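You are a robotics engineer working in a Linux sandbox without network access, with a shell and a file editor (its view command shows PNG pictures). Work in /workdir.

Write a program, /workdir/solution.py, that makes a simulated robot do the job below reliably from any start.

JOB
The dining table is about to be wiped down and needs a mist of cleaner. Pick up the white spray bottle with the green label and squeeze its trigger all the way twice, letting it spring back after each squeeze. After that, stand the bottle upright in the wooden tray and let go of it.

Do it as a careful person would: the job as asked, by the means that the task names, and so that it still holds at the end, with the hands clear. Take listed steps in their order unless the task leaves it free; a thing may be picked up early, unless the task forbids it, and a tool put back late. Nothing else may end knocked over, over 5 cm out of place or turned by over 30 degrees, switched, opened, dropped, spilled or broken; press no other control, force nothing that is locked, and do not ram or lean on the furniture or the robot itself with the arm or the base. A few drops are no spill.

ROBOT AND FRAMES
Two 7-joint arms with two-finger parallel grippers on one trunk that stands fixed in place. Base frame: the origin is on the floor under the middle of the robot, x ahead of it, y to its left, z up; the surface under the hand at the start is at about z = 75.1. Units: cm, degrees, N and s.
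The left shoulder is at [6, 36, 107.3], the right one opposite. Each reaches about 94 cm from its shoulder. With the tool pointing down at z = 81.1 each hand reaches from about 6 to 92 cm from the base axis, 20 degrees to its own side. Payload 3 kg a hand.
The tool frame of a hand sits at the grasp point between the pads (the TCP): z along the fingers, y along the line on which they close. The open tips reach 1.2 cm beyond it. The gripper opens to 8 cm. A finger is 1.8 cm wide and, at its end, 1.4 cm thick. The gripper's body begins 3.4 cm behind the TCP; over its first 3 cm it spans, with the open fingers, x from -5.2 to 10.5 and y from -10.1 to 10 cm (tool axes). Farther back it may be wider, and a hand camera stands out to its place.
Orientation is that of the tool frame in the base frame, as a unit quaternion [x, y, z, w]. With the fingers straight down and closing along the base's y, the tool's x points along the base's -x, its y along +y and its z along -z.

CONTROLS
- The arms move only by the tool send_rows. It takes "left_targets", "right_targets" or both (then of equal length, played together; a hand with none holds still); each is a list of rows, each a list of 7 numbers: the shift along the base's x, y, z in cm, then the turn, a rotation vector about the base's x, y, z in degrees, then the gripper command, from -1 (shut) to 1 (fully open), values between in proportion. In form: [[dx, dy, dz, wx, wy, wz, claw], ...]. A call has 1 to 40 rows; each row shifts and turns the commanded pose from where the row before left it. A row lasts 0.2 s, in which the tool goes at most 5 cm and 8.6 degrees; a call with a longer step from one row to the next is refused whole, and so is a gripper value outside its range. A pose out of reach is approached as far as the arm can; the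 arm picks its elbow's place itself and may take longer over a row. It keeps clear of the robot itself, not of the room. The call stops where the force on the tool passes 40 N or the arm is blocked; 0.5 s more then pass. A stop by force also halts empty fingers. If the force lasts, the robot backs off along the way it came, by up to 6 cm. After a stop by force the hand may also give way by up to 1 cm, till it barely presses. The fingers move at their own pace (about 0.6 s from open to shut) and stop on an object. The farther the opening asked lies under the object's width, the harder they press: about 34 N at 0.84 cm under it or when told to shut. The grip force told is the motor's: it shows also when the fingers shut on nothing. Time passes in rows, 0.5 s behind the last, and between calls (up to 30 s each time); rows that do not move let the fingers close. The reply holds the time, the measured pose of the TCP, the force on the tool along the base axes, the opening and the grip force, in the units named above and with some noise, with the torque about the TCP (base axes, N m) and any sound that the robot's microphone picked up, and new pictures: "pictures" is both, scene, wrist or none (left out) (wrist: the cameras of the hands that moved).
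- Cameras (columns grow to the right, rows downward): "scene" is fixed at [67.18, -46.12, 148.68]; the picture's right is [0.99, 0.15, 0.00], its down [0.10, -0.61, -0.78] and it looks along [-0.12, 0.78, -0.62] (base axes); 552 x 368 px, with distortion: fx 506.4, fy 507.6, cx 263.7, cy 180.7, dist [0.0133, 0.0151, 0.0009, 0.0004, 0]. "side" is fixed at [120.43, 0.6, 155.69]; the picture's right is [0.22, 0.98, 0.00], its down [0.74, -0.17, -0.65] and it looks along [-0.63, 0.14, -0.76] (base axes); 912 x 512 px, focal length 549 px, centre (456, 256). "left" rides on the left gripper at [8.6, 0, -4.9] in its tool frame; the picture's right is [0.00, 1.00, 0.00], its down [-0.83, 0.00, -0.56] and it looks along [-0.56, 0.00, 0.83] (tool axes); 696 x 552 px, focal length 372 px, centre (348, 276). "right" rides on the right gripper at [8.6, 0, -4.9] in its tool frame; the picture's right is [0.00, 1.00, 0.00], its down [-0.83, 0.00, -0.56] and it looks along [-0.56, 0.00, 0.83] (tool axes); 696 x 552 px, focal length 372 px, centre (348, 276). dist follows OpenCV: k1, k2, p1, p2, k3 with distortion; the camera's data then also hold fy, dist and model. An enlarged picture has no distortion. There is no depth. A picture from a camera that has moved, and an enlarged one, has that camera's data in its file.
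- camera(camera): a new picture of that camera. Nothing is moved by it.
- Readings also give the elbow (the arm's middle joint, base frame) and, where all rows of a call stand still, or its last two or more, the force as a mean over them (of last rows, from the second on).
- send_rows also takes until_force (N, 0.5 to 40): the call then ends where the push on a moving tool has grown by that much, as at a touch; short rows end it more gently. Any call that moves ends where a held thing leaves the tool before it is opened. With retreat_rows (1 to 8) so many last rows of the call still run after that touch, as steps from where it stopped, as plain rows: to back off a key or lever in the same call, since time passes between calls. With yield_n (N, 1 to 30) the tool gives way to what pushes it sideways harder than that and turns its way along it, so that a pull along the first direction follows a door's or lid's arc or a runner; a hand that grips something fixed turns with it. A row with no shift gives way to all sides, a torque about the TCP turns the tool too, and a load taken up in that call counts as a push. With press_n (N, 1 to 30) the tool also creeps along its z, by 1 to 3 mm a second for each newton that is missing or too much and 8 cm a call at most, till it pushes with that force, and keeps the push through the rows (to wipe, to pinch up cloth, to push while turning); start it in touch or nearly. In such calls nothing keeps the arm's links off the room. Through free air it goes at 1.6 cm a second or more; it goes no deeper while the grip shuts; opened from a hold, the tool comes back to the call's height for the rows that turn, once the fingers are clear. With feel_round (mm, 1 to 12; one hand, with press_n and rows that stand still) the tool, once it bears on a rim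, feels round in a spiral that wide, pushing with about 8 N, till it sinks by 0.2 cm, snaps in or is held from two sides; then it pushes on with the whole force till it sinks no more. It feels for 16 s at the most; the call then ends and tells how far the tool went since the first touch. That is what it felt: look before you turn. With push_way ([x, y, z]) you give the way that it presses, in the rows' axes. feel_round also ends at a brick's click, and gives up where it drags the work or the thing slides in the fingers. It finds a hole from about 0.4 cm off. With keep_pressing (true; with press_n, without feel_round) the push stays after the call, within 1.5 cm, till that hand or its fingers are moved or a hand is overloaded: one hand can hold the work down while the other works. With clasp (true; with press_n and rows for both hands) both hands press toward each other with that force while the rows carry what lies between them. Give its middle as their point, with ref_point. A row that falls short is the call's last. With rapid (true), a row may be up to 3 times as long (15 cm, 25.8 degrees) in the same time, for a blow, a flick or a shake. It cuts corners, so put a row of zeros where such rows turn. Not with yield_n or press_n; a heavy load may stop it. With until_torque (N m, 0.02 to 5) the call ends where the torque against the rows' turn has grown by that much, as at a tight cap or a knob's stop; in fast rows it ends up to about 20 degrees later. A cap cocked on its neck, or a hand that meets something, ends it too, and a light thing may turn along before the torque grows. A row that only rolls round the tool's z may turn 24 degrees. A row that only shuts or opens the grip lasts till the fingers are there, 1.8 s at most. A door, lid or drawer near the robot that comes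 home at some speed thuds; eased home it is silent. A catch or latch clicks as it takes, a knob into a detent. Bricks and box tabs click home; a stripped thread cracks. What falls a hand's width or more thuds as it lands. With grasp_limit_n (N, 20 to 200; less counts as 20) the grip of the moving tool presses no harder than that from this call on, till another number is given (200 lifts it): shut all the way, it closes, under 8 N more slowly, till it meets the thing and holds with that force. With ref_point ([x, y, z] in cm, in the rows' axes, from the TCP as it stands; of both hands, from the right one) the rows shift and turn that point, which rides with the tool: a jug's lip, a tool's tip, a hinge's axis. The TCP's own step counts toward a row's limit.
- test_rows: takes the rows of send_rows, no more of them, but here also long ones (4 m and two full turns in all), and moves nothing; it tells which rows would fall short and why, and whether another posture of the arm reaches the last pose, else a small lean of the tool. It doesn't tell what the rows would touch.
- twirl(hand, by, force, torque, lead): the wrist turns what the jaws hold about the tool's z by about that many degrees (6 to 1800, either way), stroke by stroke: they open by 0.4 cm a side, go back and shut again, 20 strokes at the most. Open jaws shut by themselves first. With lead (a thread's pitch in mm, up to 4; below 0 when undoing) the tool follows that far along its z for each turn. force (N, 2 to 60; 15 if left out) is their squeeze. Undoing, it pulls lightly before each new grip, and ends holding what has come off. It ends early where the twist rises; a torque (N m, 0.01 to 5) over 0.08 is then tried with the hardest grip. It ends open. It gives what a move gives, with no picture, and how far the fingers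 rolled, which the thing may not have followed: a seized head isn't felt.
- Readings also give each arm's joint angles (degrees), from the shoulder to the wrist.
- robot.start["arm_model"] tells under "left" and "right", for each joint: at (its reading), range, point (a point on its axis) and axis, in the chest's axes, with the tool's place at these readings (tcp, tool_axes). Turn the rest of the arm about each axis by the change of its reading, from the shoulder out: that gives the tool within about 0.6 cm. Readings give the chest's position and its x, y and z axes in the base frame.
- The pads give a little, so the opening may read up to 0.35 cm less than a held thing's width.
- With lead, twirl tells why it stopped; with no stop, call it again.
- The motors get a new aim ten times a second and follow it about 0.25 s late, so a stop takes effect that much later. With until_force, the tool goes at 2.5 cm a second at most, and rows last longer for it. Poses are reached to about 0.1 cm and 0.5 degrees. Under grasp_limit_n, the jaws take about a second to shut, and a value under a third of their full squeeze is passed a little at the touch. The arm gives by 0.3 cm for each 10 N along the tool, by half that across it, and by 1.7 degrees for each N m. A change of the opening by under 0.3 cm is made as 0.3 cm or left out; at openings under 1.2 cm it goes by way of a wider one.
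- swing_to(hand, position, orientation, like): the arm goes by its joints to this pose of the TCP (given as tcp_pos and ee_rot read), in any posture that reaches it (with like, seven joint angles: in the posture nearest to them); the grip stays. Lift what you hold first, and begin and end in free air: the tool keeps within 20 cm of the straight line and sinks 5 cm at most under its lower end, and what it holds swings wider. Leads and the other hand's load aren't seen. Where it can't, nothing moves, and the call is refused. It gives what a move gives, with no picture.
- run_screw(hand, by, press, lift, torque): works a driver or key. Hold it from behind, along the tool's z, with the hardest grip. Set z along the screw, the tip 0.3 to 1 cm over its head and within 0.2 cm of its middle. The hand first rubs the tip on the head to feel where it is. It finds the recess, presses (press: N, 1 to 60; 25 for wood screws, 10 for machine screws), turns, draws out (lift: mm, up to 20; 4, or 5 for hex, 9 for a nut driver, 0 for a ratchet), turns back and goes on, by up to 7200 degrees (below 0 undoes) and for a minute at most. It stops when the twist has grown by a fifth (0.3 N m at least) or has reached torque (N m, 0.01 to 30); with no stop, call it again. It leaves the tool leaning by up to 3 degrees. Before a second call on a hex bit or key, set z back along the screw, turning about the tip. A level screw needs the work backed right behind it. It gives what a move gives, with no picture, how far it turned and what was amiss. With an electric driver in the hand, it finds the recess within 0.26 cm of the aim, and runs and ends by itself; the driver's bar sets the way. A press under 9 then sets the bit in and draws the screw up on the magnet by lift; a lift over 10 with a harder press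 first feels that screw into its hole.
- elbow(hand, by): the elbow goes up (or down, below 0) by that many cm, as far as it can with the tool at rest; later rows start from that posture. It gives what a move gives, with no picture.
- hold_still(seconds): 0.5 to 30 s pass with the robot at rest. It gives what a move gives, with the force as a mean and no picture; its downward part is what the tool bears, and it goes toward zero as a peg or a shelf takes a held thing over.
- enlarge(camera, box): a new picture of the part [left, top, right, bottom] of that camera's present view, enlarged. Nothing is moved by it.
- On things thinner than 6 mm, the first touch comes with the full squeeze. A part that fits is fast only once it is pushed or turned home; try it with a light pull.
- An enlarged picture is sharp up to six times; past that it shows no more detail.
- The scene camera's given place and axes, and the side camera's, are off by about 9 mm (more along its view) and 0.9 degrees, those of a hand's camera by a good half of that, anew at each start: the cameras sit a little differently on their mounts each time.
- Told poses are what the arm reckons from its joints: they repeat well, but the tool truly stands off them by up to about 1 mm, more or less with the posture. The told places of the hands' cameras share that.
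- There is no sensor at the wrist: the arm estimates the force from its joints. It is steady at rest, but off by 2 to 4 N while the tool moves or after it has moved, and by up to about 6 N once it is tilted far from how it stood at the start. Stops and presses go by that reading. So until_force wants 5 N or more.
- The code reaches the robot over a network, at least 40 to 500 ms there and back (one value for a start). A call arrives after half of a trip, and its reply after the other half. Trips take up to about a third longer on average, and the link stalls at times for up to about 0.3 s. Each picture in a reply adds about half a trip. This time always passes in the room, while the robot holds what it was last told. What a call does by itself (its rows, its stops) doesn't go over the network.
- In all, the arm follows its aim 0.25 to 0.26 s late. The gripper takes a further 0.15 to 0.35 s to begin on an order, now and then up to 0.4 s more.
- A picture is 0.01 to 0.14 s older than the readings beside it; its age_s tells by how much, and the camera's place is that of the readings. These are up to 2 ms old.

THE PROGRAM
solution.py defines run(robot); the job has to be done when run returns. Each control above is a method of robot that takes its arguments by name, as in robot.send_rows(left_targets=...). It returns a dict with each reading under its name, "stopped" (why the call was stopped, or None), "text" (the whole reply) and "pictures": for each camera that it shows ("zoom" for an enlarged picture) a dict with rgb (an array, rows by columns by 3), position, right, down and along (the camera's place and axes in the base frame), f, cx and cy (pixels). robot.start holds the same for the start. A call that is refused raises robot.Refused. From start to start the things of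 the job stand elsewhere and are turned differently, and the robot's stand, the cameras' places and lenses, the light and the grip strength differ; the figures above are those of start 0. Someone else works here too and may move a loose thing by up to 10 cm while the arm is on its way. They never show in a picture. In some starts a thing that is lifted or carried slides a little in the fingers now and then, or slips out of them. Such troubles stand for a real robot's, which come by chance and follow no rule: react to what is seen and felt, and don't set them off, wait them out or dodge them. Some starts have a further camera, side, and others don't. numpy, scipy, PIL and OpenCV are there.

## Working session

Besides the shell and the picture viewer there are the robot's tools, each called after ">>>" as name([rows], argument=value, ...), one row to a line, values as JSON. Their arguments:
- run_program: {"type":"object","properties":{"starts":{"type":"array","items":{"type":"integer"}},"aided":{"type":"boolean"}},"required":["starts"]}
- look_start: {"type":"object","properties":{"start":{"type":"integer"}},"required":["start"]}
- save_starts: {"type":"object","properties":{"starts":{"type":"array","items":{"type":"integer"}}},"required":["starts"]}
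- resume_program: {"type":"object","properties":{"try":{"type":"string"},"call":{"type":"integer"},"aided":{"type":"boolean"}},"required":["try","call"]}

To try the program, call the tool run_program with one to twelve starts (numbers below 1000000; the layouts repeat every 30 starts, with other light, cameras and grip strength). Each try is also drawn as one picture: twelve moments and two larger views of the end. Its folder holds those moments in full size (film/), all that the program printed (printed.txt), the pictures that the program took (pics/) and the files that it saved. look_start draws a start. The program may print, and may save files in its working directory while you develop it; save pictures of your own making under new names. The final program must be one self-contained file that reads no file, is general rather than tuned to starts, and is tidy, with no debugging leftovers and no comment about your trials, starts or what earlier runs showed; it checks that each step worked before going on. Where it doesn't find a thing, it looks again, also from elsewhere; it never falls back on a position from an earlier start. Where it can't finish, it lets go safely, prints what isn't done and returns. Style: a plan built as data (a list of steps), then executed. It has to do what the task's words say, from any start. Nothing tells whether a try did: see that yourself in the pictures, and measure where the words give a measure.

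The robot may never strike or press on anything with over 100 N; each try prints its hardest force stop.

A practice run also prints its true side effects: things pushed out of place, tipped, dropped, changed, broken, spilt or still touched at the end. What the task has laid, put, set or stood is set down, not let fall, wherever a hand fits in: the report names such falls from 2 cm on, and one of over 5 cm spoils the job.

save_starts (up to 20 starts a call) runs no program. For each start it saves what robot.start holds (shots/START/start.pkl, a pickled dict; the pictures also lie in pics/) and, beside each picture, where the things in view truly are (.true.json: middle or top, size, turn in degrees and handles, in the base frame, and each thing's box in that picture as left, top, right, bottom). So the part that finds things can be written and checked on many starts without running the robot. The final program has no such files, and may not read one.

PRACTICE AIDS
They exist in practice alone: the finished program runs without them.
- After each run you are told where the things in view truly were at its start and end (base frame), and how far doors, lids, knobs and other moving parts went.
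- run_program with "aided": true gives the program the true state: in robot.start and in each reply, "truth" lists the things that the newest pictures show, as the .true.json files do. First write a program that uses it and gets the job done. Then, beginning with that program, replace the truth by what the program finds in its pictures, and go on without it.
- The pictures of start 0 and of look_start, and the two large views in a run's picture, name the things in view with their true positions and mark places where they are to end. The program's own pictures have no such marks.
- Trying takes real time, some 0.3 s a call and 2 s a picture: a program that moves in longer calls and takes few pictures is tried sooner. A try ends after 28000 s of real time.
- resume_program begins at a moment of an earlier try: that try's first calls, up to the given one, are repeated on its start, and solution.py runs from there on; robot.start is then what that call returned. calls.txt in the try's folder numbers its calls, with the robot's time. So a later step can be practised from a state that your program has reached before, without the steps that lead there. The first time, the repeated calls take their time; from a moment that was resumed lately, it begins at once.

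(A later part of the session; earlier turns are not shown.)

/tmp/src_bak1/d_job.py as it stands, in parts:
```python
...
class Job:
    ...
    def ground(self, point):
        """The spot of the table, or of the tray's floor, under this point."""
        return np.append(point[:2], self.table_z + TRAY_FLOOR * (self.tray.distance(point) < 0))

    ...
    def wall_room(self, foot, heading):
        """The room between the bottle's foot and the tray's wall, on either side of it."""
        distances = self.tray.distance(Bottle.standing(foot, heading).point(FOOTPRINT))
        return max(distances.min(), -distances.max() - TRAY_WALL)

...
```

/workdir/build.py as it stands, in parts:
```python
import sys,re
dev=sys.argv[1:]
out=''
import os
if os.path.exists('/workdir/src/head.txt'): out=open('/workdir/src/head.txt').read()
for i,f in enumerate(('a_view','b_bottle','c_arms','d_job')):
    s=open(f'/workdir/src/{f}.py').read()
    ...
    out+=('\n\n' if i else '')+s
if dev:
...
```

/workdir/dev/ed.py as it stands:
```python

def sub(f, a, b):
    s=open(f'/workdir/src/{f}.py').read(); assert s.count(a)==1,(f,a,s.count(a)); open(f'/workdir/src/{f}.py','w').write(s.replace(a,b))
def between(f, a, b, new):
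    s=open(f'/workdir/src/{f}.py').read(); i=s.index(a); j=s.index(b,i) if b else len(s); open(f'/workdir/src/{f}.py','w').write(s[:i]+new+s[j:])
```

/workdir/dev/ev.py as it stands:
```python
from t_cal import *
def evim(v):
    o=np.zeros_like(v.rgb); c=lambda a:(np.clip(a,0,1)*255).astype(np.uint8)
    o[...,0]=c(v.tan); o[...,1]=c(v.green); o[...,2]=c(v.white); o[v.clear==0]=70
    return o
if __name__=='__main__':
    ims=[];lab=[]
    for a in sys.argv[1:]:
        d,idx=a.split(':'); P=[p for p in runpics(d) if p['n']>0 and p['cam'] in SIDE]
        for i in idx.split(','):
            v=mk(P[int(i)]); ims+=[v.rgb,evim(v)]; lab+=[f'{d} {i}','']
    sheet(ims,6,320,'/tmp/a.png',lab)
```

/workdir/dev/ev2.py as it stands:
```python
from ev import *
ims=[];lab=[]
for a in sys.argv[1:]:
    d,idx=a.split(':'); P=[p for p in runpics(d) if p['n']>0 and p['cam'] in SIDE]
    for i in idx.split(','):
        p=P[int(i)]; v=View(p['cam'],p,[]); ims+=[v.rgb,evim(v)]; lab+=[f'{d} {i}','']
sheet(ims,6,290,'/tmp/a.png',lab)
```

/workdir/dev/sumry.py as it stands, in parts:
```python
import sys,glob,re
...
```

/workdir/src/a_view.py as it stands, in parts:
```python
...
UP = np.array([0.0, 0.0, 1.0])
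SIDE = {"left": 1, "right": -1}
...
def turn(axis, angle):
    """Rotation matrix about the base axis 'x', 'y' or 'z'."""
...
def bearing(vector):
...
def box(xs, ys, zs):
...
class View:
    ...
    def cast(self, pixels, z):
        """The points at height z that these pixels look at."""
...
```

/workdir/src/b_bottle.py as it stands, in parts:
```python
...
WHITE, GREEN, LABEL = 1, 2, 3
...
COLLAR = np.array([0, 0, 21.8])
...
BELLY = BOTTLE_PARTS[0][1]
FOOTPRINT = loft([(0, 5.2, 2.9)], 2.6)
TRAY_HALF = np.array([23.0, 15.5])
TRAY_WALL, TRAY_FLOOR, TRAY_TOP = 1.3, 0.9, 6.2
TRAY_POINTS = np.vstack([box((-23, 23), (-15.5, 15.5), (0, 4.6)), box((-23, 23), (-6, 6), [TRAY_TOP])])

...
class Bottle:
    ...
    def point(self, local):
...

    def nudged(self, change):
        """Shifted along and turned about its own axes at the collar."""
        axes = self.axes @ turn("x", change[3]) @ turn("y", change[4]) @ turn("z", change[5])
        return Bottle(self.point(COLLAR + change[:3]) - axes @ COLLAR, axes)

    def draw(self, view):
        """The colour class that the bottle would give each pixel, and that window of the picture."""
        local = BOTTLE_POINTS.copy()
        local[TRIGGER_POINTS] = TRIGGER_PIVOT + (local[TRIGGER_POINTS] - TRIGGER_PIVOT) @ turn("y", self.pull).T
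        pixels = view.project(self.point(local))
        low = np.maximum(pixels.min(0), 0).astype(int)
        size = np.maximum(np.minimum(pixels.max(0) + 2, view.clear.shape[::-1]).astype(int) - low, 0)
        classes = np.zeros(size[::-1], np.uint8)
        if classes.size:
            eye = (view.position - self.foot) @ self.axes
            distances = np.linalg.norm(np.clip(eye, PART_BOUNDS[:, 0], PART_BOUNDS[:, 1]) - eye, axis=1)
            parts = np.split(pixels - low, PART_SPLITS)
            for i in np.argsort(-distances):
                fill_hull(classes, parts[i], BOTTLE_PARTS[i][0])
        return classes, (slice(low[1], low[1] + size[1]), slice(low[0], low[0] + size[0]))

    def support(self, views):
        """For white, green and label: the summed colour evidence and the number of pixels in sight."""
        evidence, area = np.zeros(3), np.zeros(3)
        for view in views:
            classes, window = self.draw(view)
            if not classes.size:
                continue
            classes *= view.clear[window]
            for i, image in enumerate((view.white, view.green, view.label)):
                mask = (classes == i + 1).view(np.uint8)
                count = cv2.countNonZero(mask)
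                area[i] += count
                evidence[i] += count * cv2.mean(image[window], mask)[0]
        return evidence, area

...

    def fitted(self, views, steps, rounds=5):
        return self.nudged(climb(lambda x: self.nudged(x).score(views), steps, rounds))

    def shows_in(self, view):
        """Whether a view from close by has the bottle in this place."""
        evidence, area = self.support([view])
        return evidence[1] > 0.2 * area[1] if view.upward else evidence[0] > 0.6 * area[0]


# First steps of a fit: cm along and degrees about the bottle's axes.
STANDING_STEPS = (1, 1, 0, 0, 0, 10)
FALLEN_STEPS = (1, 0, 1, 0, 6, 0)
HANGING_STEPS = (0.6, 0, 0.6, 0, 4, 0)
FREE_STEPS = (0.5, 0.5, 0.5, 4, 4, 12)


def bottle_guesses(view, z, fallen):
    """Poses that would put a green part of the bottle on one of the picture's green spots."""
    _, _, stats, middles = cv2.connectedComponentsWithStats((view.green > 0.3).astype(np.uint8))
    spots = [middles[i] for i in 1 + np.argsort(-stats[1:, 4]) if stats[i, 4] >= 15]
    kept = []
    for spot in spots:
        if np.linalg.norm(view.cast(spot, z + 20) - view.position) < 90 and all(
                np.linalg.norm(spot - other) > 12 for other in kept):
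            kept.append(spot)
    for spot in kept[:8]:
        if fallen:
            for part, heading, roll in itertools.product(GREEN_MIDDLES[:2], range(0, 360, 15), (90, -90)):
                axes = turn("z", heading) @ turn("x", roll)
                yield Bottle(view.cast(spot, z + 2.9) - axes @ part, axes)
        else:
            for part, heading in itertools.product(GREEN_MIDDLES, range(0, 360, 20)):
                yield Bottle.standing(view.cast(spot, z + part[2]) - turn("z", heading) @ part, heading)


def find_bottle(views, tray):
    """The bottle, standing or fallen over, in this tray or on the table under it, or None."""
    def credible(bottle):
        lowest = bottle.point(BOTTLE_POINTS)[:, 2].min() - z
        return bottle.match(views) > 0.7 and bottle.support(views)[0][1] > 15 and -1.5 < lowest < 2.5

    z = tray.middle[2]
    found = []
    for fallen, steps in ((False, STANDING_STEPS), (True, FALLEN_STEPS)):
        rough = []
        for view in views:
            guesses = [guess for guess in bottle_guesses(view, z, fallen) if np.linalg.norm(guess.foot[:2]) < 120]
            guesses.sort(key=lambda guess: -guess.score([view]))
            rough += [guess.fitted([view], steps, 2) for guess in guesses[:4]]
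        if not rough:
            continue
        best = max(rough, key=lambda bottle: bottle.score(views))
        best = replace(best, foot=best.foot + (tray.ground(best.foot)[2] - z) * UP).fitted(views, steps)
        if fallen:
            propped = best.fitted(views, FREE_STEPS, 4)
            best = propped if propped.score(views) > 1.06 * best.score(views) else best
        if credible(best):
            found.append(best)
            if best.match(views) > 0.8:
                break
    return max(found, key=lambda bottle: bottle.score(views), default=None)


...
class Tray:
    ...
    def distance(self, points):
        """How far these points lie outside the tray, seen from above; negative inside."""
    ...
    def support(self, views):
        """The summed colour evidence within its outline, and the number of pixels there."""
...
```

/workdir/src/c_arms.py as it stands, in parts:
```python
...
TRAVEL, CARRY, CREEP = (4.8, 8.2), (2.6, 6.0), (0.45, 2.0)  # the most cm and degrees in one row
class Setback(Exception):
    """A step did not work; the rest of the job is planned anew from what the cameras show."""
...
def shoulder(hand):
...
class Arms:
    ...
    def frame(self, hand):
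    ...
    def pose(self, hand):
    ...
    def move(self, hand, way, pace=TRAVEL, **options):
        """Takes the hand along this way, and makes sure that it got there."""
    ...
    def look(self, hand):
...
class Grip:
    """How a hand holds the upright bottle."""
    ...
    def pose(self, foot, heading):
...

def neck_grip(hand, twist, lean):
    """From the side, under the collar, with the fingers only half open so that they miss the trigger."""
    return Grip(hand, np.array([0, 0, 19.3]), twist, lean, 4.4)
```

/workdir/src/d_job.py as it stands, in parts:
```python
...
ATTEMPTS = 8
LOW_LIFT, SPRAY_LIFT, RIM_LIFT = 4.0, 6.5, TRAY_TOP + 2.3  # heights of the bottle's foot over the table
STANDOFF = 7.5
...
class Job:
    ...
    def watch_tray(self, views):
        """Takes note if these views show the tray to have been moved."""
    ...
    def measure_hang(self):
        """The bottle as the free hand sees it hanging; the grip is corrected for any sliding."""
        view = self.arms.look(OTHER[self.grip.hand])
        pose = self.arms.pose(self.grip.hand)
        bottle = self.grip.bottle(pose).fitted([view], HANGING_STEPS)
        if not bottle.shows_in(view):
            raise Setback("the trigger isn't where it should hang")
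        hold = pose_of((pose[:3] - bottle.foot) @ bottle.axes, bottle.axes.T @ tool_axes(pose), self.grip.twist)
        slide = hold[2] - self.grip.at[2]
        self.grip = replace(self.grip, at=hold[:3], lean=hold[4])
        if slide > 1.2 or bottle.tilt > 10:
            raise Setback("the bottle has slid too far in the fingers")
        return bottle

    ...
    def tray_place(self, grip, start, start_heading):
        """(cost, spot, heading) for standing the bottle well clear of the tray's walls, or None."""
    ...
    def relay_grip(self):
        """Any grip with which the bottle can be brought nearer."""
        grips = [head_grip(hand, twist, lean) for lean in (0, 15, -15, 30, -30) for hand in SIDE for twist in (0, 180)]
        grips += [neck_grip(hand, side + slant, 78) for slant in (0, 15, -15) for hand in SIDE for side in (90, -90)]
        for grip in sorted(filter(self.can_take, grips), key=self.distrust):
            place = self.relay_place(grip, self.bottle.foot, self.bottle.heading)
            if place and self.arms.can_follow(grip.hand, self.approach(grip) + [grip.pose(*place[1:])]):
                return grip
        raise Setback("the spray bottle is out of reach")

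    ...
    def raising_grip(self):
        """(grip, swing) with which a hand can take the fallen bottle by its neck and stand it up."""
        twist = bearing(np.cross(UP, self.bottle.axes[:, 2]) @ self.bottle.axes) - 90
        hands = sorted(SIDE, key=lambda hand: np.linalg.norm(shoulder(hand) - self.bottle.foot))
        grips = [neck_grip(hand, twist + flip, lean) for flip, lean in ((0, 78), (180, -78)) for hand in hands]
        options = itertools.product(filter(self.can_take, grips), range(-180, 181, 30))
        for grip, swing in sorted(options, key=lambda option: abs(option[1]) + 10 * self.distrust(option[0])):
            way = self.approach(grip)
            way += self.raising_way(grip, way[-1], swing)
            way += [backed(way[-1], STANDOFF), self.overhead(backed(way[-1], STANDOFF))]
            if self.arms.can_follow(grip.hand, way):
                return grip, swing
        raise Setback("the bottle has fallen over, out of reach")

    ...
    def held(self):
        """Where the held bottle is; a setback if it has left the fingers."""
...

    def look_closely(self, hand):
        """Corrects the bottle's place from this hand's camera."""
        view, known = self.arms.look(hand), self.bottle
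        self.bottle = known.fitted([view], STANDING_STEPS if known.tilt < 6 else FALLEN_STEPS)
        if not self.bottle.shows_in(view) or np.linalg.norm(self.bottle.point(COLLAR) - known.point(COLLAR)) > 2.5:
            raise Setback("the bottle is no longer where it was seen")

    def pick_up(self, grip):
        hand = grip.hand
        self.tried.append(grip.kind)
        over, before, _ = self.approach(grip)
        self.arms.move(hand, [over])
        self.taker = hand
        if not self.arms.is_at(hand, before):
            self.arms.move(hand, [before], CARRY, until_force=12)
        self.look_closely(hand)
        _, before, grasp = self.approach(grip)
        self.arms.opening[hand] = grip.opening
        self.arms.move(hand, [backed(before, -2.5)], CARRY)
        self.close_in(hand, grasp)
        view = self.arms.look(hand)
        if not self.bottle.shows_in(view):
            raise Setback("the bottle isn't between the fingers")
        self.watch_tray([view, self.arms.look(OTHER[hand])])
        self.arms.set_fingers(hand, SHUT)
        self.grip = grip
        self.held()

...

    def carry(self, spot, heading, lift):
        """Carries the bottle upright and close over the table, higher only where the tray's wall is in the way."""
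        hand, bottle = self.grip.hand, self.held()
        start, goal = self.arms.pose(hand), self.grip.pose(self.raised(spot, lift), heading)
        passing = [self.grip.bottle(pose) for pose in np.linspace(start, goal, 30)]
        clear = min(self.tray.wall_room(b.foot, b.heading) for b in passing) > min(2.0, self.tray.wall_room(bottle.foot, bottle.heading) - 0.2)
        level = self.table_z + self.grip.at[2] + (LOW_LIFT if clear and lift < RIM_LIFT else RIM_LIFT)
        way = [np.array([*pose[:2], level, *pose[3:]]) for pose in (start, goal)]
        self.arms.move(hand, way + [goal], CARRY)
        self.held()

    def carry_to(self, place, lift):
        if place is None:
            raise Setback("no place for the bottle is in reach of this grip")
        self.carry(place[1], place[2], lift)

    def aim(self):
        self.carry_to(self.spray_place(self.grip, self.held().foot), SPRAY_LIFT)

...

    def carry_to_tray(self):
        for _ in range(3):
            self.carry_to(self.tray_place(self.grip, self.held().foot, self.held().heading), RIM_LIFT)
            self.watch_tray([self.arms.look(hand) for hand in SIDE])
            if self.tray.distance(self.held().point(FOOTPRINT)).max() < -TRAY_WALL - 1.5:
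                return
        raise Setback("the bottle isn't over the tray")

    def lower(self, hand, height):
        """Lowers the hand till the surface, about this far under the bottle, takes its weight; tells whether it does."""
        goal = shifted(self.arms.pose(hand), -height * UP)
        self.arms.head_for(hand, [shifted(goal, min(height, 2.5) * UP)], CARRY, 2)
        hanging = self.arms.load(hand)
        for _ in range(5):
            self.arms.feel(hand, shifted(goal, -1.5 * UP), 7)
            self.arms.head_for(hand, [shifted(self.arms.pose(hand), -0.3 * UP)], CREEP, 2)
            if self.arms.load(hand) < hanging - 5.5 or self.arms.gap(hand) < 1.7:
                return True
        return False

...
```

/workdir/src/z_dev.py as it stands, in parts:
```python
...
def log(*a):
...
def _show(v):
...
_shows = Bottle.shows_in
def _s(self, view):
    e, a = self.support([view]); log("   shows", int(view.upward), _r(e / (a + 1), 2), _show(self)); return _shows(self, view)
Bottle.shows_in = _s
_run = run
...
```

```bash
cd /workdir; ./lg 009_start8 | grep -v -e PIC -e watch_tray -e '> look' | cut -c1-170 | sed -n '/> carry/,$p' | head -12;  ./lg 009_start12 | grep -e shows -e SETBACK -e '> pick' -e 'gap 0' | cut -c1-150 | head -24
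```

```text
> carry ([68,2,75.1],0,4.5)
   39.9 l[68.2,2,104.6] n11 F [-1,2,-7] [1,3,2] gap 2.41 8.0 g 35 0  B[68.3,1.9,93.1] h0 t0
   41.6 l[68.1,2,104.6] n1 F [-0,0,0] [1,3,1] gap 8.0 8.0 g 0 0  B[88.5,-5.6,78] h80 t91
   43.6 l[68,2,112.1] n5 F [0,-0,-1] [1,3,1] gap 8.0 8.0 g 0 0  B[87.9,-7.5,77.9] h75 t91
   46.8 l[56,32.1,132] n11 r[55.9,-13.9,132] n11 F [-1,1,-0] [2,2,1] gap 8.0 8.0 g 0 0  B[87.9,-7.5,77.9] h75 t91
   match 0.09 Bottle(mid [85.12,-8.7,88.56] h-169.5 t0.0)
   match 0.79 Bottle(mid [87.74,-7.71,77.96] h74.5 t90.0)
   match 0.79 Bottle(mid [87.74,-7.71,77.96] h74.5 t90.0)
< look_around None (Bottle(mid [87.74,-7.71,77.96] h74.5 t90.0),Tray([60.5,36.5] 101),75.1,42,656)
   52.1 l[48,53.9,121.9] n11 r[48,-54.1,122] n11 F [-2,2,1] [-0,1,1] gap 8.0 8.0 g 0 0  B[87.9,-7.5,77.9] h75 t91
> make_safe ()
   55.5 l[56,32,132] n11 r[55.9,-14.1,132.1] n11 F [-1,1,-0] [0,1,1] gap 8.0 8.0 g 0 0  B[87.9,-7.5,77.9] h75 t91
> pick_up (Grip(left [0,0,25.33] tw0 lean15.0))
   shows 0 [0.95,0.93,0.71] Bottle(mid [54.15,-14.05,88.56] h52.1 t0.0)
   shows 0 [0.77,-0.98,0.5] Bottle(mid [54.15,-14.05,88.56] h52.1 t0.0)
> pick_up (Grip(left [0,0,25.33] tw0 lean15.0))
   shows 0 [0.93,-0.26,0.87] Bottle(mid [72.47,-8.09,88.56] h0.7 t0.0)
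   shows 0 [0.62,-0.98,0.81] Bottle(mid [72.47,-8.09,88.56] h0.7 t0.0)
   63.3 l[72,-8.1,105.4] n5 F [-0,-1,0] [0,1,-1] gap 0.0 7.99 g 30 0  B[71.9,-7.9,88.6] h1 t0 STOP 5 (left hand): the held thing left the tool; the co
< SETBACK carry the bottle isn't in the fingers
   64.2 r[48,-54,122] n1 F [-0,-1,1] [0,1,-0] gap 0.0 7.99 g 28 0  B[71.9,-7.9,88.6] h1 t0
> pick_up (Grip(right [0,0,25.33] tw0 lean15.0))
   shows 0 [0.89,-0.33,0.83] Bottle(mid [71.69,-7.84,88.56] h1.3 t0.0)
   shows 0 [0.5,-0.99,0.81] Bottle(mid [71.69,-7.84,88.56] h1.3 t0.0)
< SETBACK pick_up the bottle isn't between the fingers
> pick_up (Grip(right [0,0,25.33] tw0 lean15.0))
   shows 0 [0.9,-0.28,0.72] Bottle(mid [71.54,-7.84,88.56] h1.3 t0.0)
   shows 0 [0.52,-0.99,0.73] Bottle(mid [71.54,-7.84,88.56] h1.3 t0.0)
< SETBACK pick_up the bottle isn't between the fingers
> pick_up (Grip(left [0,0,25.33] tw180 lean-15.0))
   shows 0 [0.89,0.99,0.7] Bottle(mid [71.59,-7.81,88.56] h0.9 t0.0)
   shows 0 [0.59,0.82,0.93] Bottle(mid [71.59,-7.81,88.56] h0.9 t0.0)
< SETBACK pick_up the bottle isn't between the fingers
> pick_up (Grip(left [0,0,25.33] tw180 lean-15.0))
   shows 0 [0.87,1,0.59] Bottle(mid [71.63,-7.89,88.56] h1.4 t0.0)
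   shows 0 [0.61,0.83,0.93] Bottle(mid [71.63,-7.89,88.56] h1.4 t0.0)
```

```bash
cd /workdir; cat > dev/picidx.py <<'E'
import sys
i=-1
for l in open(f'/workdir/runs/{sys.argv[1]}/log.txt'):
    if 'PIC' in l: i+=1
    if 'shows' in l: print(i,l.split('Bottle')[0].strip()[8:],end=' | ')
print()
E
python3 dev/picidx.py 009_start9;  python3 dev/picidx.py 009_start12; ./lg 009_start9 | grep -v -e PIC -e watch_tray -e '> look' -e 'l\[48' -e 'l\[47.9' -e 'l\[56' -e 'l\[55.9' -e match | cut -c1-150 | awk '/no longer/{f=1} f' | grep -A9 -B2 '> stand_up' | grep -v -e make_safe -e SETBACK
```

```text
6 [0.99, 0.95, 1.0] | 7 [1.0, 0.0, 1.0] | 11 [0.99, 0.91, 1.0] | 12 [0.71, 0.0, 1.0] | 16 [1.0, -0.72, 0.9] | 17 [0.78, -1.0, 0.95] | 21 [1.0, -0.51, 0.92] | 22 [0.67, -1.0, 0.96] | 26 [0.66, 0.71, 0.0] | 27 [0.7, -0.12, 0.0] | 31 [0.55, 0.68, 0.0] | 34 [0.91, 0.55, 0.0] | 35 [0.99, -0.97, 0.0] | 39 [0.9, 0.64, 0.0] | 40 [0.99, -0.8, 0.0] | 44 [0.92, 0.99, 1.0] | 45 [0.26, 0.77, 1.0] | 48 [0.93, 0.99, 1.0] | 49 [0.23, 0.8, 1.0] | 52 [0.98, 0.96, 0.95] | 53 [0.55, 0.86, 0.99] | 56 [0.98, 0.96, 0.97] | 57 [0.58, 0.87, 1.0] | 
6 [0.95, 0.93, 0.71] | 7 [0.77, -0.98, 0.5] | 11 [0.93, -0.26, 0.87] | 12 [0.62, -0.98, 0.81] | 16 [0.89, -0.33, 0.83] | 17 [0.5, -0.99, 0.81] | 20 [0.9, -0.28, 0.72] | 21 [0.52, -0.99, 0.73] | 24 [0.89, 0.99, 0.7] | 25 [0.59, 0.82, 0.93] | 28 [0.87, 1.0, 0.59] | 29 [0.61, 0.83, 0.93] | 33 [0.98, 0.92, 0.89] | 34 [0.71, 0.0, 0.89] | 38 [0.97, 0.91, 0.93] | 39 [0.78, 0.0, 0.94] | 
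   223.6 l[47.7,-12.6,78] n1 F [1,-0,1] [-0,-2,0] gap 2.94 8.01 g 33 0  B[53.7,-13,77.8] h-92 t91
< pick_up None Bottle(mid [53.52,-12.83,77.98] h-91.4 t90.0)
> stand_up (60)
   225.2 l[46.4,-12.7,84.3] n24 F [0,-2,0] [2,0,-1] gap 0.0 8.01 g 25 0  B[53.3,-13,77.8] h-91 t91 STOP 5 (left hand): the held thing left the tool; t
   226.1 r[48,-54,122] n1 F [-0,-2,0] [1,0,-0] gap 0.0 8.01 g 26 0  B[53.3,-13,77.8] h-91 t91
   227.4 l[46.4,-12.7,84.3] n1 F [0,-2,0] [2,0,-0] gap 4.38 8.01 g 0 0  B[53.3,-13,77.8] h-91 t91
   230.6 l[47.4,-12.7,108.9] n12 F [1,-1,1] [1,0,-0] gap 4.38 8.01 g 0 0  B[53.3,-13,77.8] h-91 t91
< look_around None (Bottle(mid [52.96,-12.93,77.98] h-91.8 t90.0),Tray([74.7,31.2] 105),75.1,45.7,590)
   TEST left_targets every row is in reach
> pick_up (Grip(left [0,0,19.3] tw-90 lean78.0))
--
   264.6 l[47.4,-12.9,77.9] n1 F [1,1,3] [1,-1,0] gap 2.94 8.01 g 33 0  B[53.4,-13.1,77.8] h-90 t91
< pick_up None Bottle(mid [53.13,-13.02,77.98] h-90.6 t90.0)
> stand_up (60)
   270.1 l[61.2,-13,94.7] n24 F [-0,-4,-2] [-0,-1,0] gap 2.9 8.01 g 33 0  B[61.4,-13.3,88.6] h-32 t1
> set_down ()
   271.9 l[61.2,-13,94.7] n5 F [0,-4,-3] [-1,-1,0] gap 2.9 8.01 g 34 0  B[61.3,-13.3,88.6] h-32 t1
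   273.3 l[61.1,-13.1,94.7] n7 F [1,-5,2] [-0,1,0] gap 2.9 8.01 g 33 0  B[61.3,-13.4,88.6] h-32 t0 STOP 4 (left hand): force
   275.1 l[61.1,-13.1,94.7] n5 F [-1,-4,9] [-0,1,0] gap 2.9 8.01 g 33 0  B[61.3,-13.4,88.6] h-32 t1
   277.2 l[61.1,-13,94.7] n1 F [0,-4,2] [-0,1,0] gap 4.41 8.01 g 0 0  B[61.2,-13.4,88.6] h-32 t0
   280.6 l[64.9,-6.7,116.5] n13 F [3,-4,2] [-1,-1,-1] gap 4.41 8.01 g 0 0  B[61.2,-13.4,88.6] h-32 t0
< look_around None (Bottle(mid [60.85,-13.51,88.58] h-31.4 t0.0),Tray([74.9,31.1] 105),75.1,45.7,590)
   TEST left_targets every row is in reach
```

```bash
cd /workdir/dev; python3 ev2.py 009_start9:21,26,27,34,35,45 009_start12:17,25,41
```

```text
(no output)
```

View /tmp/a.png

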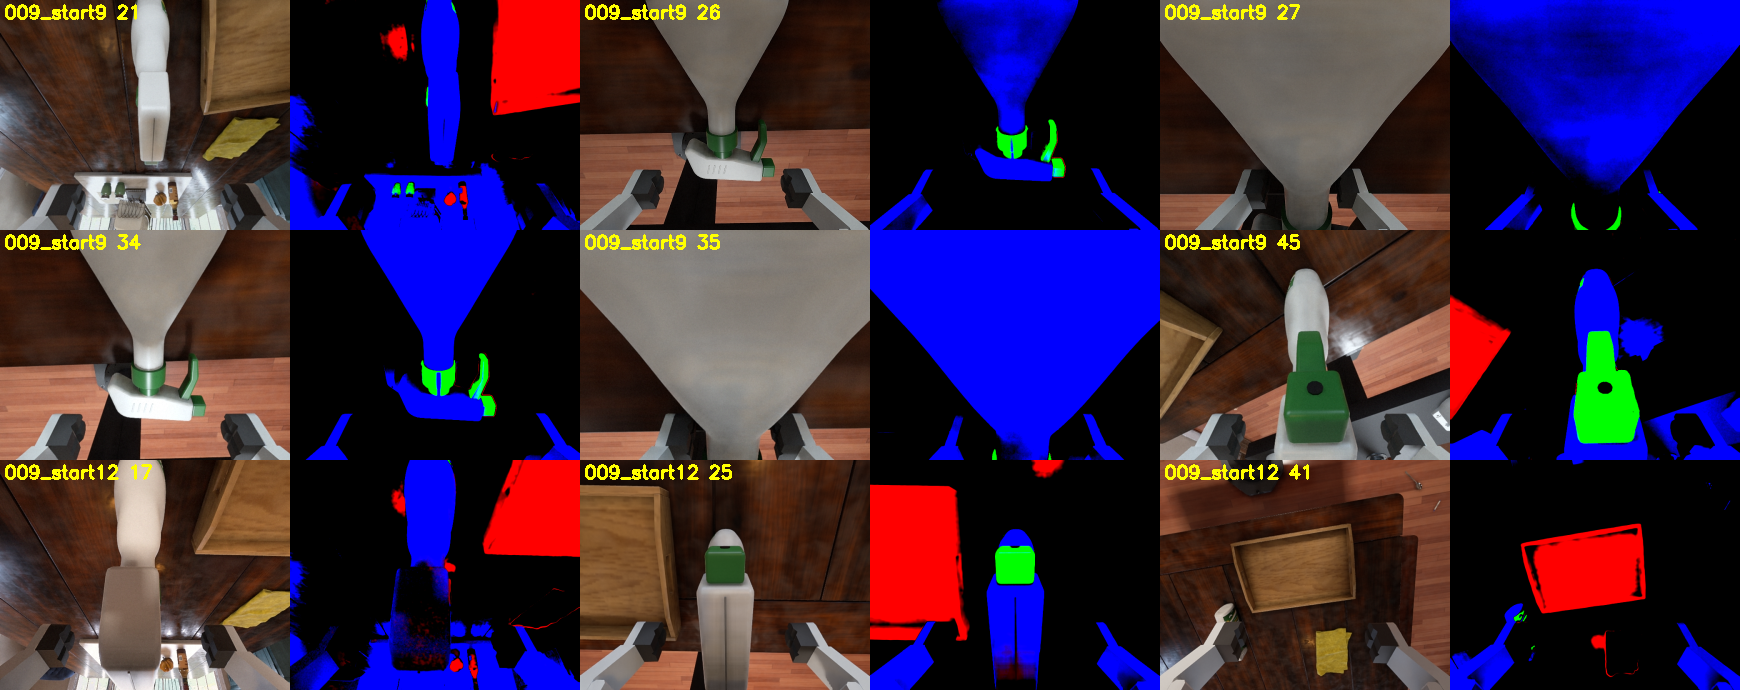

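```bash
cd /workdir; python3 - <<'E'
import sys,re; sys.path.insert(0,'dev')
from ed import *
between('b_bottle','        evidence, area = self.support([view])\n','# First steps','''        classes, window = self.draw(view)
        shown = (classes == GREEN if view.upward else classes > 0) & (view.clear[window] > 0)
        return shown.any() and (view.green if view.upward else view.label)[window][shown].mean() > least


''')
sub('b_bottle','def shows_in(self, view):','def shows_in(self, view, least):')
sub('b_bottle','''        size = np.maximum(np.minimum(pixels.max(0) + 2, view.clear.shape[::-1]).astype(int) - low, 0)''','''        size = np.maximum(np.minimum(pixels.max(0) + 2, view.clear.shape[::-1]).astype(int) - low, 0)''')
sub('b_bottle','''TRAY_WALL, TRAY_FLOOR, TRAY_TOP = 1.3, 0.9, 6.2
TRAY_POINTS = np.vstack([box((-23, 23), (-15.5, 15.5), (0, 4.6)), box((-23, 23), (-6, 6), [TRAY_TOP])])''',
'''TRAY_WALL, TRAY_FLOOR, TRAY_RIM, TRAY_HANDLE = 1.3, 0.9, 4.6, 6.2
TRAY_POINTS = np.vstack([box((-23, 23), (-15.5, 15.5), (0, TRAY_RIM)), box((-23, 23), (-6, 6), [TRAY_HANDLE])])''')
sub('b_bottle','''    def nudged(self, change):
        return Tray(''','''    def wall_top(self, foot):
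        """The height of the highest wall that a bottle with its foot here could meet."""
        at_end = abs((foot - self.middle) @ turn("z", self.heading)[:, 0]) > TRAY_HALF[0] - 8.5
        return self.middle[2] + (TRAY_HANDLE if at_end else TRAY_RIM)

    def nudged(self, change):
        return Tray(''')
sub('b_bottle','''range(0, 360, 15), (90, -90)):
                axes = turn("z", heading) @ turn("x", roll)
                yield Bottle(view.cast(spot, z + 2.9) - axes @ part, axes)''','''range(0, 360, 15), range(0, 360, 90)):
                axes = turn("z", heading) @ turn("y", 90) @ turn("z", roll)
                yield Bottle(view.cast(spot, z + ((part - BELLY) @ axes[2]).max()) - axes @ part, axes)''')
between('b_bottle','# First steps','def bottle_guesses','')
sub('b_bottle','''    def fitted(self, views, steps, rounds=5):
        return''','''    def refound(self, views, rounds=5):
        """Fitted to the views by sliding and turning it on the surface."""
        upright = np.arange(3) == np.argmax(np.abs(self.axes[2]))
        return self.fitted(views, np.append(~upright, 8.0 * upright), rounds)

    def fitted(self, views, steps, rounds=5):
        """Fitted to the views from these first steps: cm along and degrees about its own axes."""
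        return''')
sub('b_bottle','for fallen, steps in ((False, STANDING_STEPS), (True, FALLEN_STEPS)):','for fallen in (False, True):')
sub('b_bottle','guess.fitted([view], steps, 2)','guess.refound([view], 2)')
sub('b_bottle','.fitted(views, steps)\n','.refound(views)\n')
sub('b_bottle','FREE_STEPS','(0.5, 0.5, 0.5, 4, 4, 12)')
sub('d_job','HANGING_STEPS','(0.6, 0, 0.6, 0, 4, 0)')
sub('d_job','if not bottle.shows_in(view):','if not bottle.shows_in(view, 0.2):')
between('d_job','    def look_closely','    def pick_up','''    def look_closely(self, hand):
        """Checks the bottle's place from over it, and follows if it has been moved a little."""
        view = self.arms.look(hand)
        bottle = self.bottle.refound([view])
        shift = bottle.point(COLLAR) - self.bottle.point(COLLAR)
        swing = np.degrees(Rotation.from_matrix(bottle.axes @ self.bottle.axes.T).magnitude())
        if not bottle.shows_in(view, 0.45) or np.linalg.norm(shift) > 2.5 or swing > 20:
            raise Setback("the bottle is no longer where it was seen")
        if np.linalg.norm(shift) > 1.4 or abs(shift @ self.arms.frame(hand)[1][:, 1]) > 0.7 or swing > 6:
            self.bottle = bottle

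''')
sub('d_job','if not self.bottle.shows_in(view):','if not self.bottle.shows_in(view, 0):')
sub('d_job','LOW_LIFT, SPRAY_LIFT, RIM_LIFT = 4.0, 6.5, TRAY_TOP + 2.3  # heights of the bottle\'s foot over the table',
 'LOW_LIFT, SPRAY_LIFT, RIM_CLEARANCE = 2.8, 5.5, 2.0  # how high the bottle\'s foot is held\nRIM_LIFT = TRAY_HANDLE + RIM_CLEARANCE')
between('d_job','    def carry(self','    def aim(self','''    def carry(self, place, lift):
        """Carries the bottle upright and close over the surface, higher only where the tray's wall is in the way."""
        if place is None:
            raise Setback("no place for the bottle is in reach of this grip")
        hand, (_, spot, heading) = self.grip.hand, place
        way = np.linspace(self.arms.pose(hand), self.grip.pose(spot + lift * UP, heading), 40)
        passing = [self.grip.bottle(pose) for pose in way]
        rooms = [self.tray.wall_room(bottle.foot, bottle.heading) for bottle in passing]
        heights = np.array([self.tray.wall_top(bottle.foot) + RIM_CLEARANCE if room < min(2.0, rooms[0] - 0.2)
                            else self.tray.ground(bottle.foot)[2] + LOW_LIFT for bottle, room in zip(passing, rooms)])
        for end in (0, -1):
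            heights[end] = max(heights[end], passing[end].foot[2])
        apart = np.linalg.norm(way[:, None, :2] - way[:, :2], axis=2)
        way[:, 2] = (heights - 1.5 * apart).max(1) + self.grip.at[2]
        self.arms.move(hand, way, CARRY)
        self.held()

''')
s=open('src/d_job.py').read().replace('self.carry_to(','self.carry('); open('src/d_job.py','w').write(s)
between('d_job','    def carry_to_tray','    def lower(','''    def carry_to_tray(self):
        for _ in range(4):
            bottle = self.held()
            self.watch_tray([self.arms.look(hand) for hand in SIDE])
            if self.tray.distance(bottle.point(FOOTPRINT)).max() < -TRAY_WALL - 1.5:
                return
            self.carry(self.tray_place(self.grip, bottle.foot, bottle.heading), LOW_LIFT)
        raise Setback("the bottle isn't over the tray")

''')
between('c_arms','def neck_grip',None,'''def neck_grip(hand, twist, lean):
    """From the side, under the collar, with the fingers only half open so that they miss the trigger."""
    return Grip(hand, turn("z", twist) @ (0.7 * np.sign(lean), 0, 19.5), twist, lean, 4.4)


def fallen_grip(hand, bottle, flipped):
    """From above on a fallen bottle: by the neck, or by the head if it lies on a narrow side."""
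    twist = bearing(np.cross(UP, bottle.axes[:, 2]) @ bottle.axes) + (90 if flipped else -90)
    lean, nose_up = -82 if flipped else 82, bottle.axes[2, 0]
    if abs(nose_up) > 0.75:
        return Grip(hand, np.array([0.8 + 2 * nose_up, 0, 25.3]), twist, lean)
    return neck_grip(hand, twist, lean)
''')
between('d_job','        twist = bearing(np.cross(UP','        options = ','''        hands = sorted(SIDE, key=lambda hand: np.linalg.norm(shoulder(hand) - self.bottle.foot))
        grips = [fallen_grip(hand, self.bottle, flipped) for flipped in (False, True) for hand in hands]
''')
sub('d_job','take the fallen bottle by its neck and','take the fallen bottle and')
sub('d_job','side + slant, 78)','side + slant, 82)')
between('z_dev','def _s(self, view):','Bottle.shows_in = _s','''def _s(self, view, least):
    c, w = self.draw(view); m = (c == GREEN if view.upward else c > 0) & (view.clear[w] > 0)
    v = round(float((view.green if view.upward else view.label)[w][m].mean()), 2) if m.any() else -9
    log("   shows", int(view.upward), [v, v], _show(self)); return _shows(self, view, least)
''')
sub('z_drop','carry_to(','carry(')
E
python3 build.py z_dev
```

```text
(no output)
```

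>>> run_program(starts=[12,14,17,18,20,21,22,23], aided=true)

```text
start 12: the program ran to its end; ended at 82 s after 49 calls; force stops 0; side effects: none; picture: runs/010_start12/film.png
truly, at the start (base frame, cm): spray bottle middle [54.3, -13.8, 88.6], turned -128.0 degrees; spray bottle trigger middle [56.5, -10.9, 97.6], turned to -0.0 degrees (shut 0.0, open 20.0); wooden tray middle [68.1, 26.0, 78.2], turned -90.0 degrees
truly, at the end (base frame, cm): spray bottle middle [68.7, 23.7, 89.5], turned -180.0 degrees; spray bottle trigger middle [72.4, 23.7, 98.5], turned to -0.0 degrees (shut 0.0, open 20.0); wooden tray middle [68.1, 26.0, 78.2], turned -90.0 degrees
truly, parts that move: spray bottle trigger turns from 0 (shut) to 20 (open) degrees: -0 at the start, -0 to 20 on the way, -0 at the end
Done: the trigger was squeezed twice and the bottle stands in the tray.

start 14: the program ran to its end; ended at 83 s after 49 calls; force stops 0; side effects: none; picture: runs/010_start14/film.png
truly, at the start (base frame, cm): spray bottle middle [73.7, -7.2, 88.6], turned -12.0 degrees; spray bottle trigger middle [70.1, -6.4, 97.6], turned to -0.0 degrees (shut 0.0, open 20.0); wooden tray middle [74.9, 33.6, 78.2], turned -83.0 degrees
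truly, at the end (base frame, cm): spray bottle middle [76.4, 31.3, 89.5], turned -180.0 degrees; spray bottle trigger middle [80.0, 31.3, 98.5], turned to -0.0 degrees (shut 0.0, open 20.0); wooden tray middle [74.9, 33.6, 78.2], turned -83.0 degrees
truly, parts that move: spray bottle trigger turns from 0 (shut) to 20 (open) degrees: -0 at the start, -0 to 20 on the way, -0 at the end
Done: the trigger was squeezed twice and the bottle stands in the tray.

start 17: the program ran to its end; ended at 81 s after 49 calls; force stops 0; side effects: none; picture: runs/010_start17/film.png
truly, at the start (base frame, cm): spray bottle middle [54.5, 1.5, 88.6], turned -46.0 degrees; spray bottle trigger middle [52.0, 4.1, 97.6], turned to -0.0 degrees (shut 0.0, open 20.0); wooden tray middle [70.0, 25.5, 78.2], turned 0.0 degrees
truly, at the end (base frame, cm): spray bottle middle [70.6, 23.6, 89.5], turned -180.0 degrees; spray bottle trigger middle [74.3, 23.6, 98.5], turned to -0.0 degrees (shut 0.0, open 20.0); wooden tray middle [70.0, 25.5, 78.2], turned 0.0 degrees
truly, parts that move: spray bottle trigger turns from 0 (shut) to 20 (open) degrees: -0 at the start, -0 to 20 on the way, -0 at the end
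Done: the trigger was squeezed twice and the bottle stands in the tray.

start 18: the program ran to its end; ended at 74 s after 46 calls; force stops 0; side effects: none; picture: runs/010_start18/film.png
truly, at the start (base frame, cm): spray bottle middle [70.1, -14.0, 88.6], turned 141.0 degrees; spray bottle trigger middle [72.9, -16.3, 97.6], turned to -0.0 degrees (shut 0.0, open 20.0); wooden tray middle [66.2, 29.4, 78.2], turned 73.0 degrees; dirty fork middle [57.0, -35.3, 76.2], turned -8.0 degrees
truly, at the end (base frame, cm): spray bottle middle [66.5, 27.8, 89.5], turned -180.0 degrees; spray bottle trigger middle [70.2, 27.8, 98.5], turned to -0.0 degrees (shut 0.0, open 20.0); wooden tray middle [66.2, 29.4, 78.2], turned 73.0 degrees
truly, parts that move: spray bottle trigger turns from 0 (shut) to 20 (open) degrees: -0 at the start, -0 to 20 on the way, -0 at the end
Done: the trigger was squeezed twice and the bottle stands in the tray.

start 20: the program ran to its end; ended at 76 s after 45 calls; force stops 0; side effects: none; picture: runs/010_start20/film.png
truly, at the start (base frame, cm): spray bottle middle [75.4, -13.0, 88.6], turned 38.0 degrees; spray bottle trigger middle [72.5, -15.3, 97.6], turned to -0.0 degrees (shut 0.0, open 20.0); wooden tray middle [60.4, 27.5, 78.2], turned 115.0 degrees
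truly, at the end (base frame, cm): spray bottle middle [61.7, 16.7, 89.5], turned -180.0 degrees; spray bottle trigger middle [65.4, 16.7, 98.5], turned to -0.0 degrees (shut 0.0, open 20.0); wooden tray middle [60.4, 27.5, 78.2], turned 115.0 degrees
truly, parts that move: spray bottle trigger turns from 0 (shut) to 20 (open) degrees: -0 at the start, -0 to 20 on the way, -0 at the end
Done: the trigger was squeezed twice and the bottle stands in the tray.

start 21: the program ran to its end; ended at 123 s after 80 calls; force stops 0; side effects: none; picture: runs/010_start21/film.png
truly, at the start (base frame, cm): spray bottle middle [56.6, -0.5, 88.6], turned -77.0 degrees; spray bottle trigger middle [55.8, 3.1, 97.6], turned to -0.0 degrees (shut 0.0, open 20.0); wooden tray middle [71.7, 35.9, 78.2], turned 141.0 degrees; dirty fork middle [62.0, -36.7, 76.2], turned -8.0 degrees
truly, at the end (base frame, cm): spray bottle middle [72.0, 35.7, 89.5], turned 180.0 degrees; spray bottle trigger middle [75.6, 35.7, 98.5], turned to -0.0 degrees (shut 0.0, open 20.0); wooden tray middle [71.7, 35.9, 78.2], turned 141.0 degrees
truly, parts that move: spray bottle trigger turns from 0 (shut) to 20 (open) degrees: -0 at the start, -0 to 20 on the way, -0 at the end
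Setback: stopped in row 12 (left hand): the held thing left the tool; the commanded pose is now the measured one
Setback: stopped in row 5 (left hand): the held thing left the tool; the commanded pose is now the measured one
Done: the trigger was squeezed twice and the bottle stands in the tray.

start 22: the program ran to its end; ended at 185 s after 97 calls; force stops 0; side effects: none; picture: runs/010_start22/film.png
truly, at the start (base frame, cm): spray bottle middle [51.0, 6.1, 88.6], turned 131.0 degrees; spray bottle trigger middle [53.4, 3.3, 97.6], turned to -0.0 degrees (shut 0.0, open 20.0); wooden tray middle [62.3, 33.2, 78.2], turned 8.0 degrees
truly, at the end (base frame, cm): spray bottle middle [63.5, 32.1, 89.5], turned -180.0 degrees; spray bottle trigger middle [67.2, 32.1, 98.5], turned to -0.0 degrees (shut 0.0, open 20.0); wooden tray middle [62.3, 34.3, 78.2], turned 8.0 degrees
truly, parts that move: spray bottle trigger turns from 0 (shut) to 20 (open) degrees: -0 at the start, -0 to 20 on the way, -0 at the end
Setback: stopped in row 5 (left hand): the held thing left the tool; the commanded pose is now the measured one
Setback: stopped in row 4 (left hand): the held thing left the tool; the commanded pose is now the measured one
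Done: the trigger was squeezed twice and the bottle stands in the tray.

start 23: the program ran to its end; ended at 74 s after 45 calls; force stops 0; side effects: none; picture: runs/010_start23/film.png
truly, at the start (base frame, cm): spray bottle middle [44.4, -14.0, 88.6], turned 93.0 degrees; spray bottle trigger middle [44.6, -17.6, 97.6], turned to -0.0 degrees (shut 0.0, open 20.0); wooden tray middle [59.4, 17.6, 78.2], turned 21.0 degrees
truly, at the end (base frame, cm): spray bottle middle [61.2, 15.8, 89.5], turned -180.0 degrees; spray bottle trigger middle [64.9, 15.8, 98.5], turned to -0.0 degrees (shut 0.0, open 20.0); wooden tray middle [59.4, 17.6, 78.2], turned 21.0 degrees
truly, parts that move: spray bottle trigger turns from 0 (shut) to 20 (open) degrees: -0 at the start, -0 to 20 on the way, -0 at the end
Done: the trigger was squeezed twice and the bottle stands in the tray.
```

```bash
cd /workdir; python3 dev/sumry.py 010
```

```text
12 l25/0/15 m 0.84 0.58 0.62 0.78 -0.13 sh 0.95 0.79 0.8 hang 25.38 sq 5.29/38N/20.0 5.31/39N/20.0 pull 20 0 20 0 cov 56 83 91
14 l25/180/15 m 0.77 -0.21 0.62 -0.18 0.94 sh 0.97 0.73 0.76 hang 25.53 sq 5.28/42N/20.0 5.28/42N/20.0 pull 20 0 20 0 cov 88 63 80
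17 l25/0/0 m 0.87 0.56 0.48 0.78 -0.2 sh 0.99 0.83 0.78 hang 25.0 sq 5.3/40N/20.0 5.28/40N/20.0 pull 20 0 20 0 cov 93 88 89
18 l25/0/15 m 0.9 0.92 sh 0.98 0.86 0.86 hang 25.29 sq 5.29/37N/20.0 5.29/37N/20.0 pull 20 0 20 -2 cov 90 89 83
20 r25/180/0 m 0.86 sh 0.99 0.82 0.84 hang 24.89 sq 5.32/34N/20.0 5.29/34N/20.0 pull 20 0 22 0 cov 95 92 79
21 l25/180/0 l25/0/15 l25/0/15 m 0.9 0.87 0.86 0.83 sh 0.97 0.88 0.98 0.95 0.93 0.93 0.9 hang 25.2 sq 5.3/37N/20.0 5.3/37N/20.0 pull 20 0 20 0 cov 66 82 90 90 84
22 l25/0/0 l19/77/82 l19/-270/82 l25/0/0 m 0.87 -0.41 0.92 -0.58 0.9 0.91 0.78 0.51 sh 0.93 0.79 0.95 0.5 0.94 0.84 0.82 0.51 0.82 hang 25.0 sq 5.28/20N/20.0 5.29/20N/20.0 pull 20 2 20 2 cov 76 61 61 72 88 86
23 r25/180/0 m 0.73 -0.15 0.77 0.08 sh 0.98 0.9 0.81 hang 24.91 sq 5.31/42N/20.0 5.31/42N/20.0 pull 20 0 20 -2 cov 58 80 66
```

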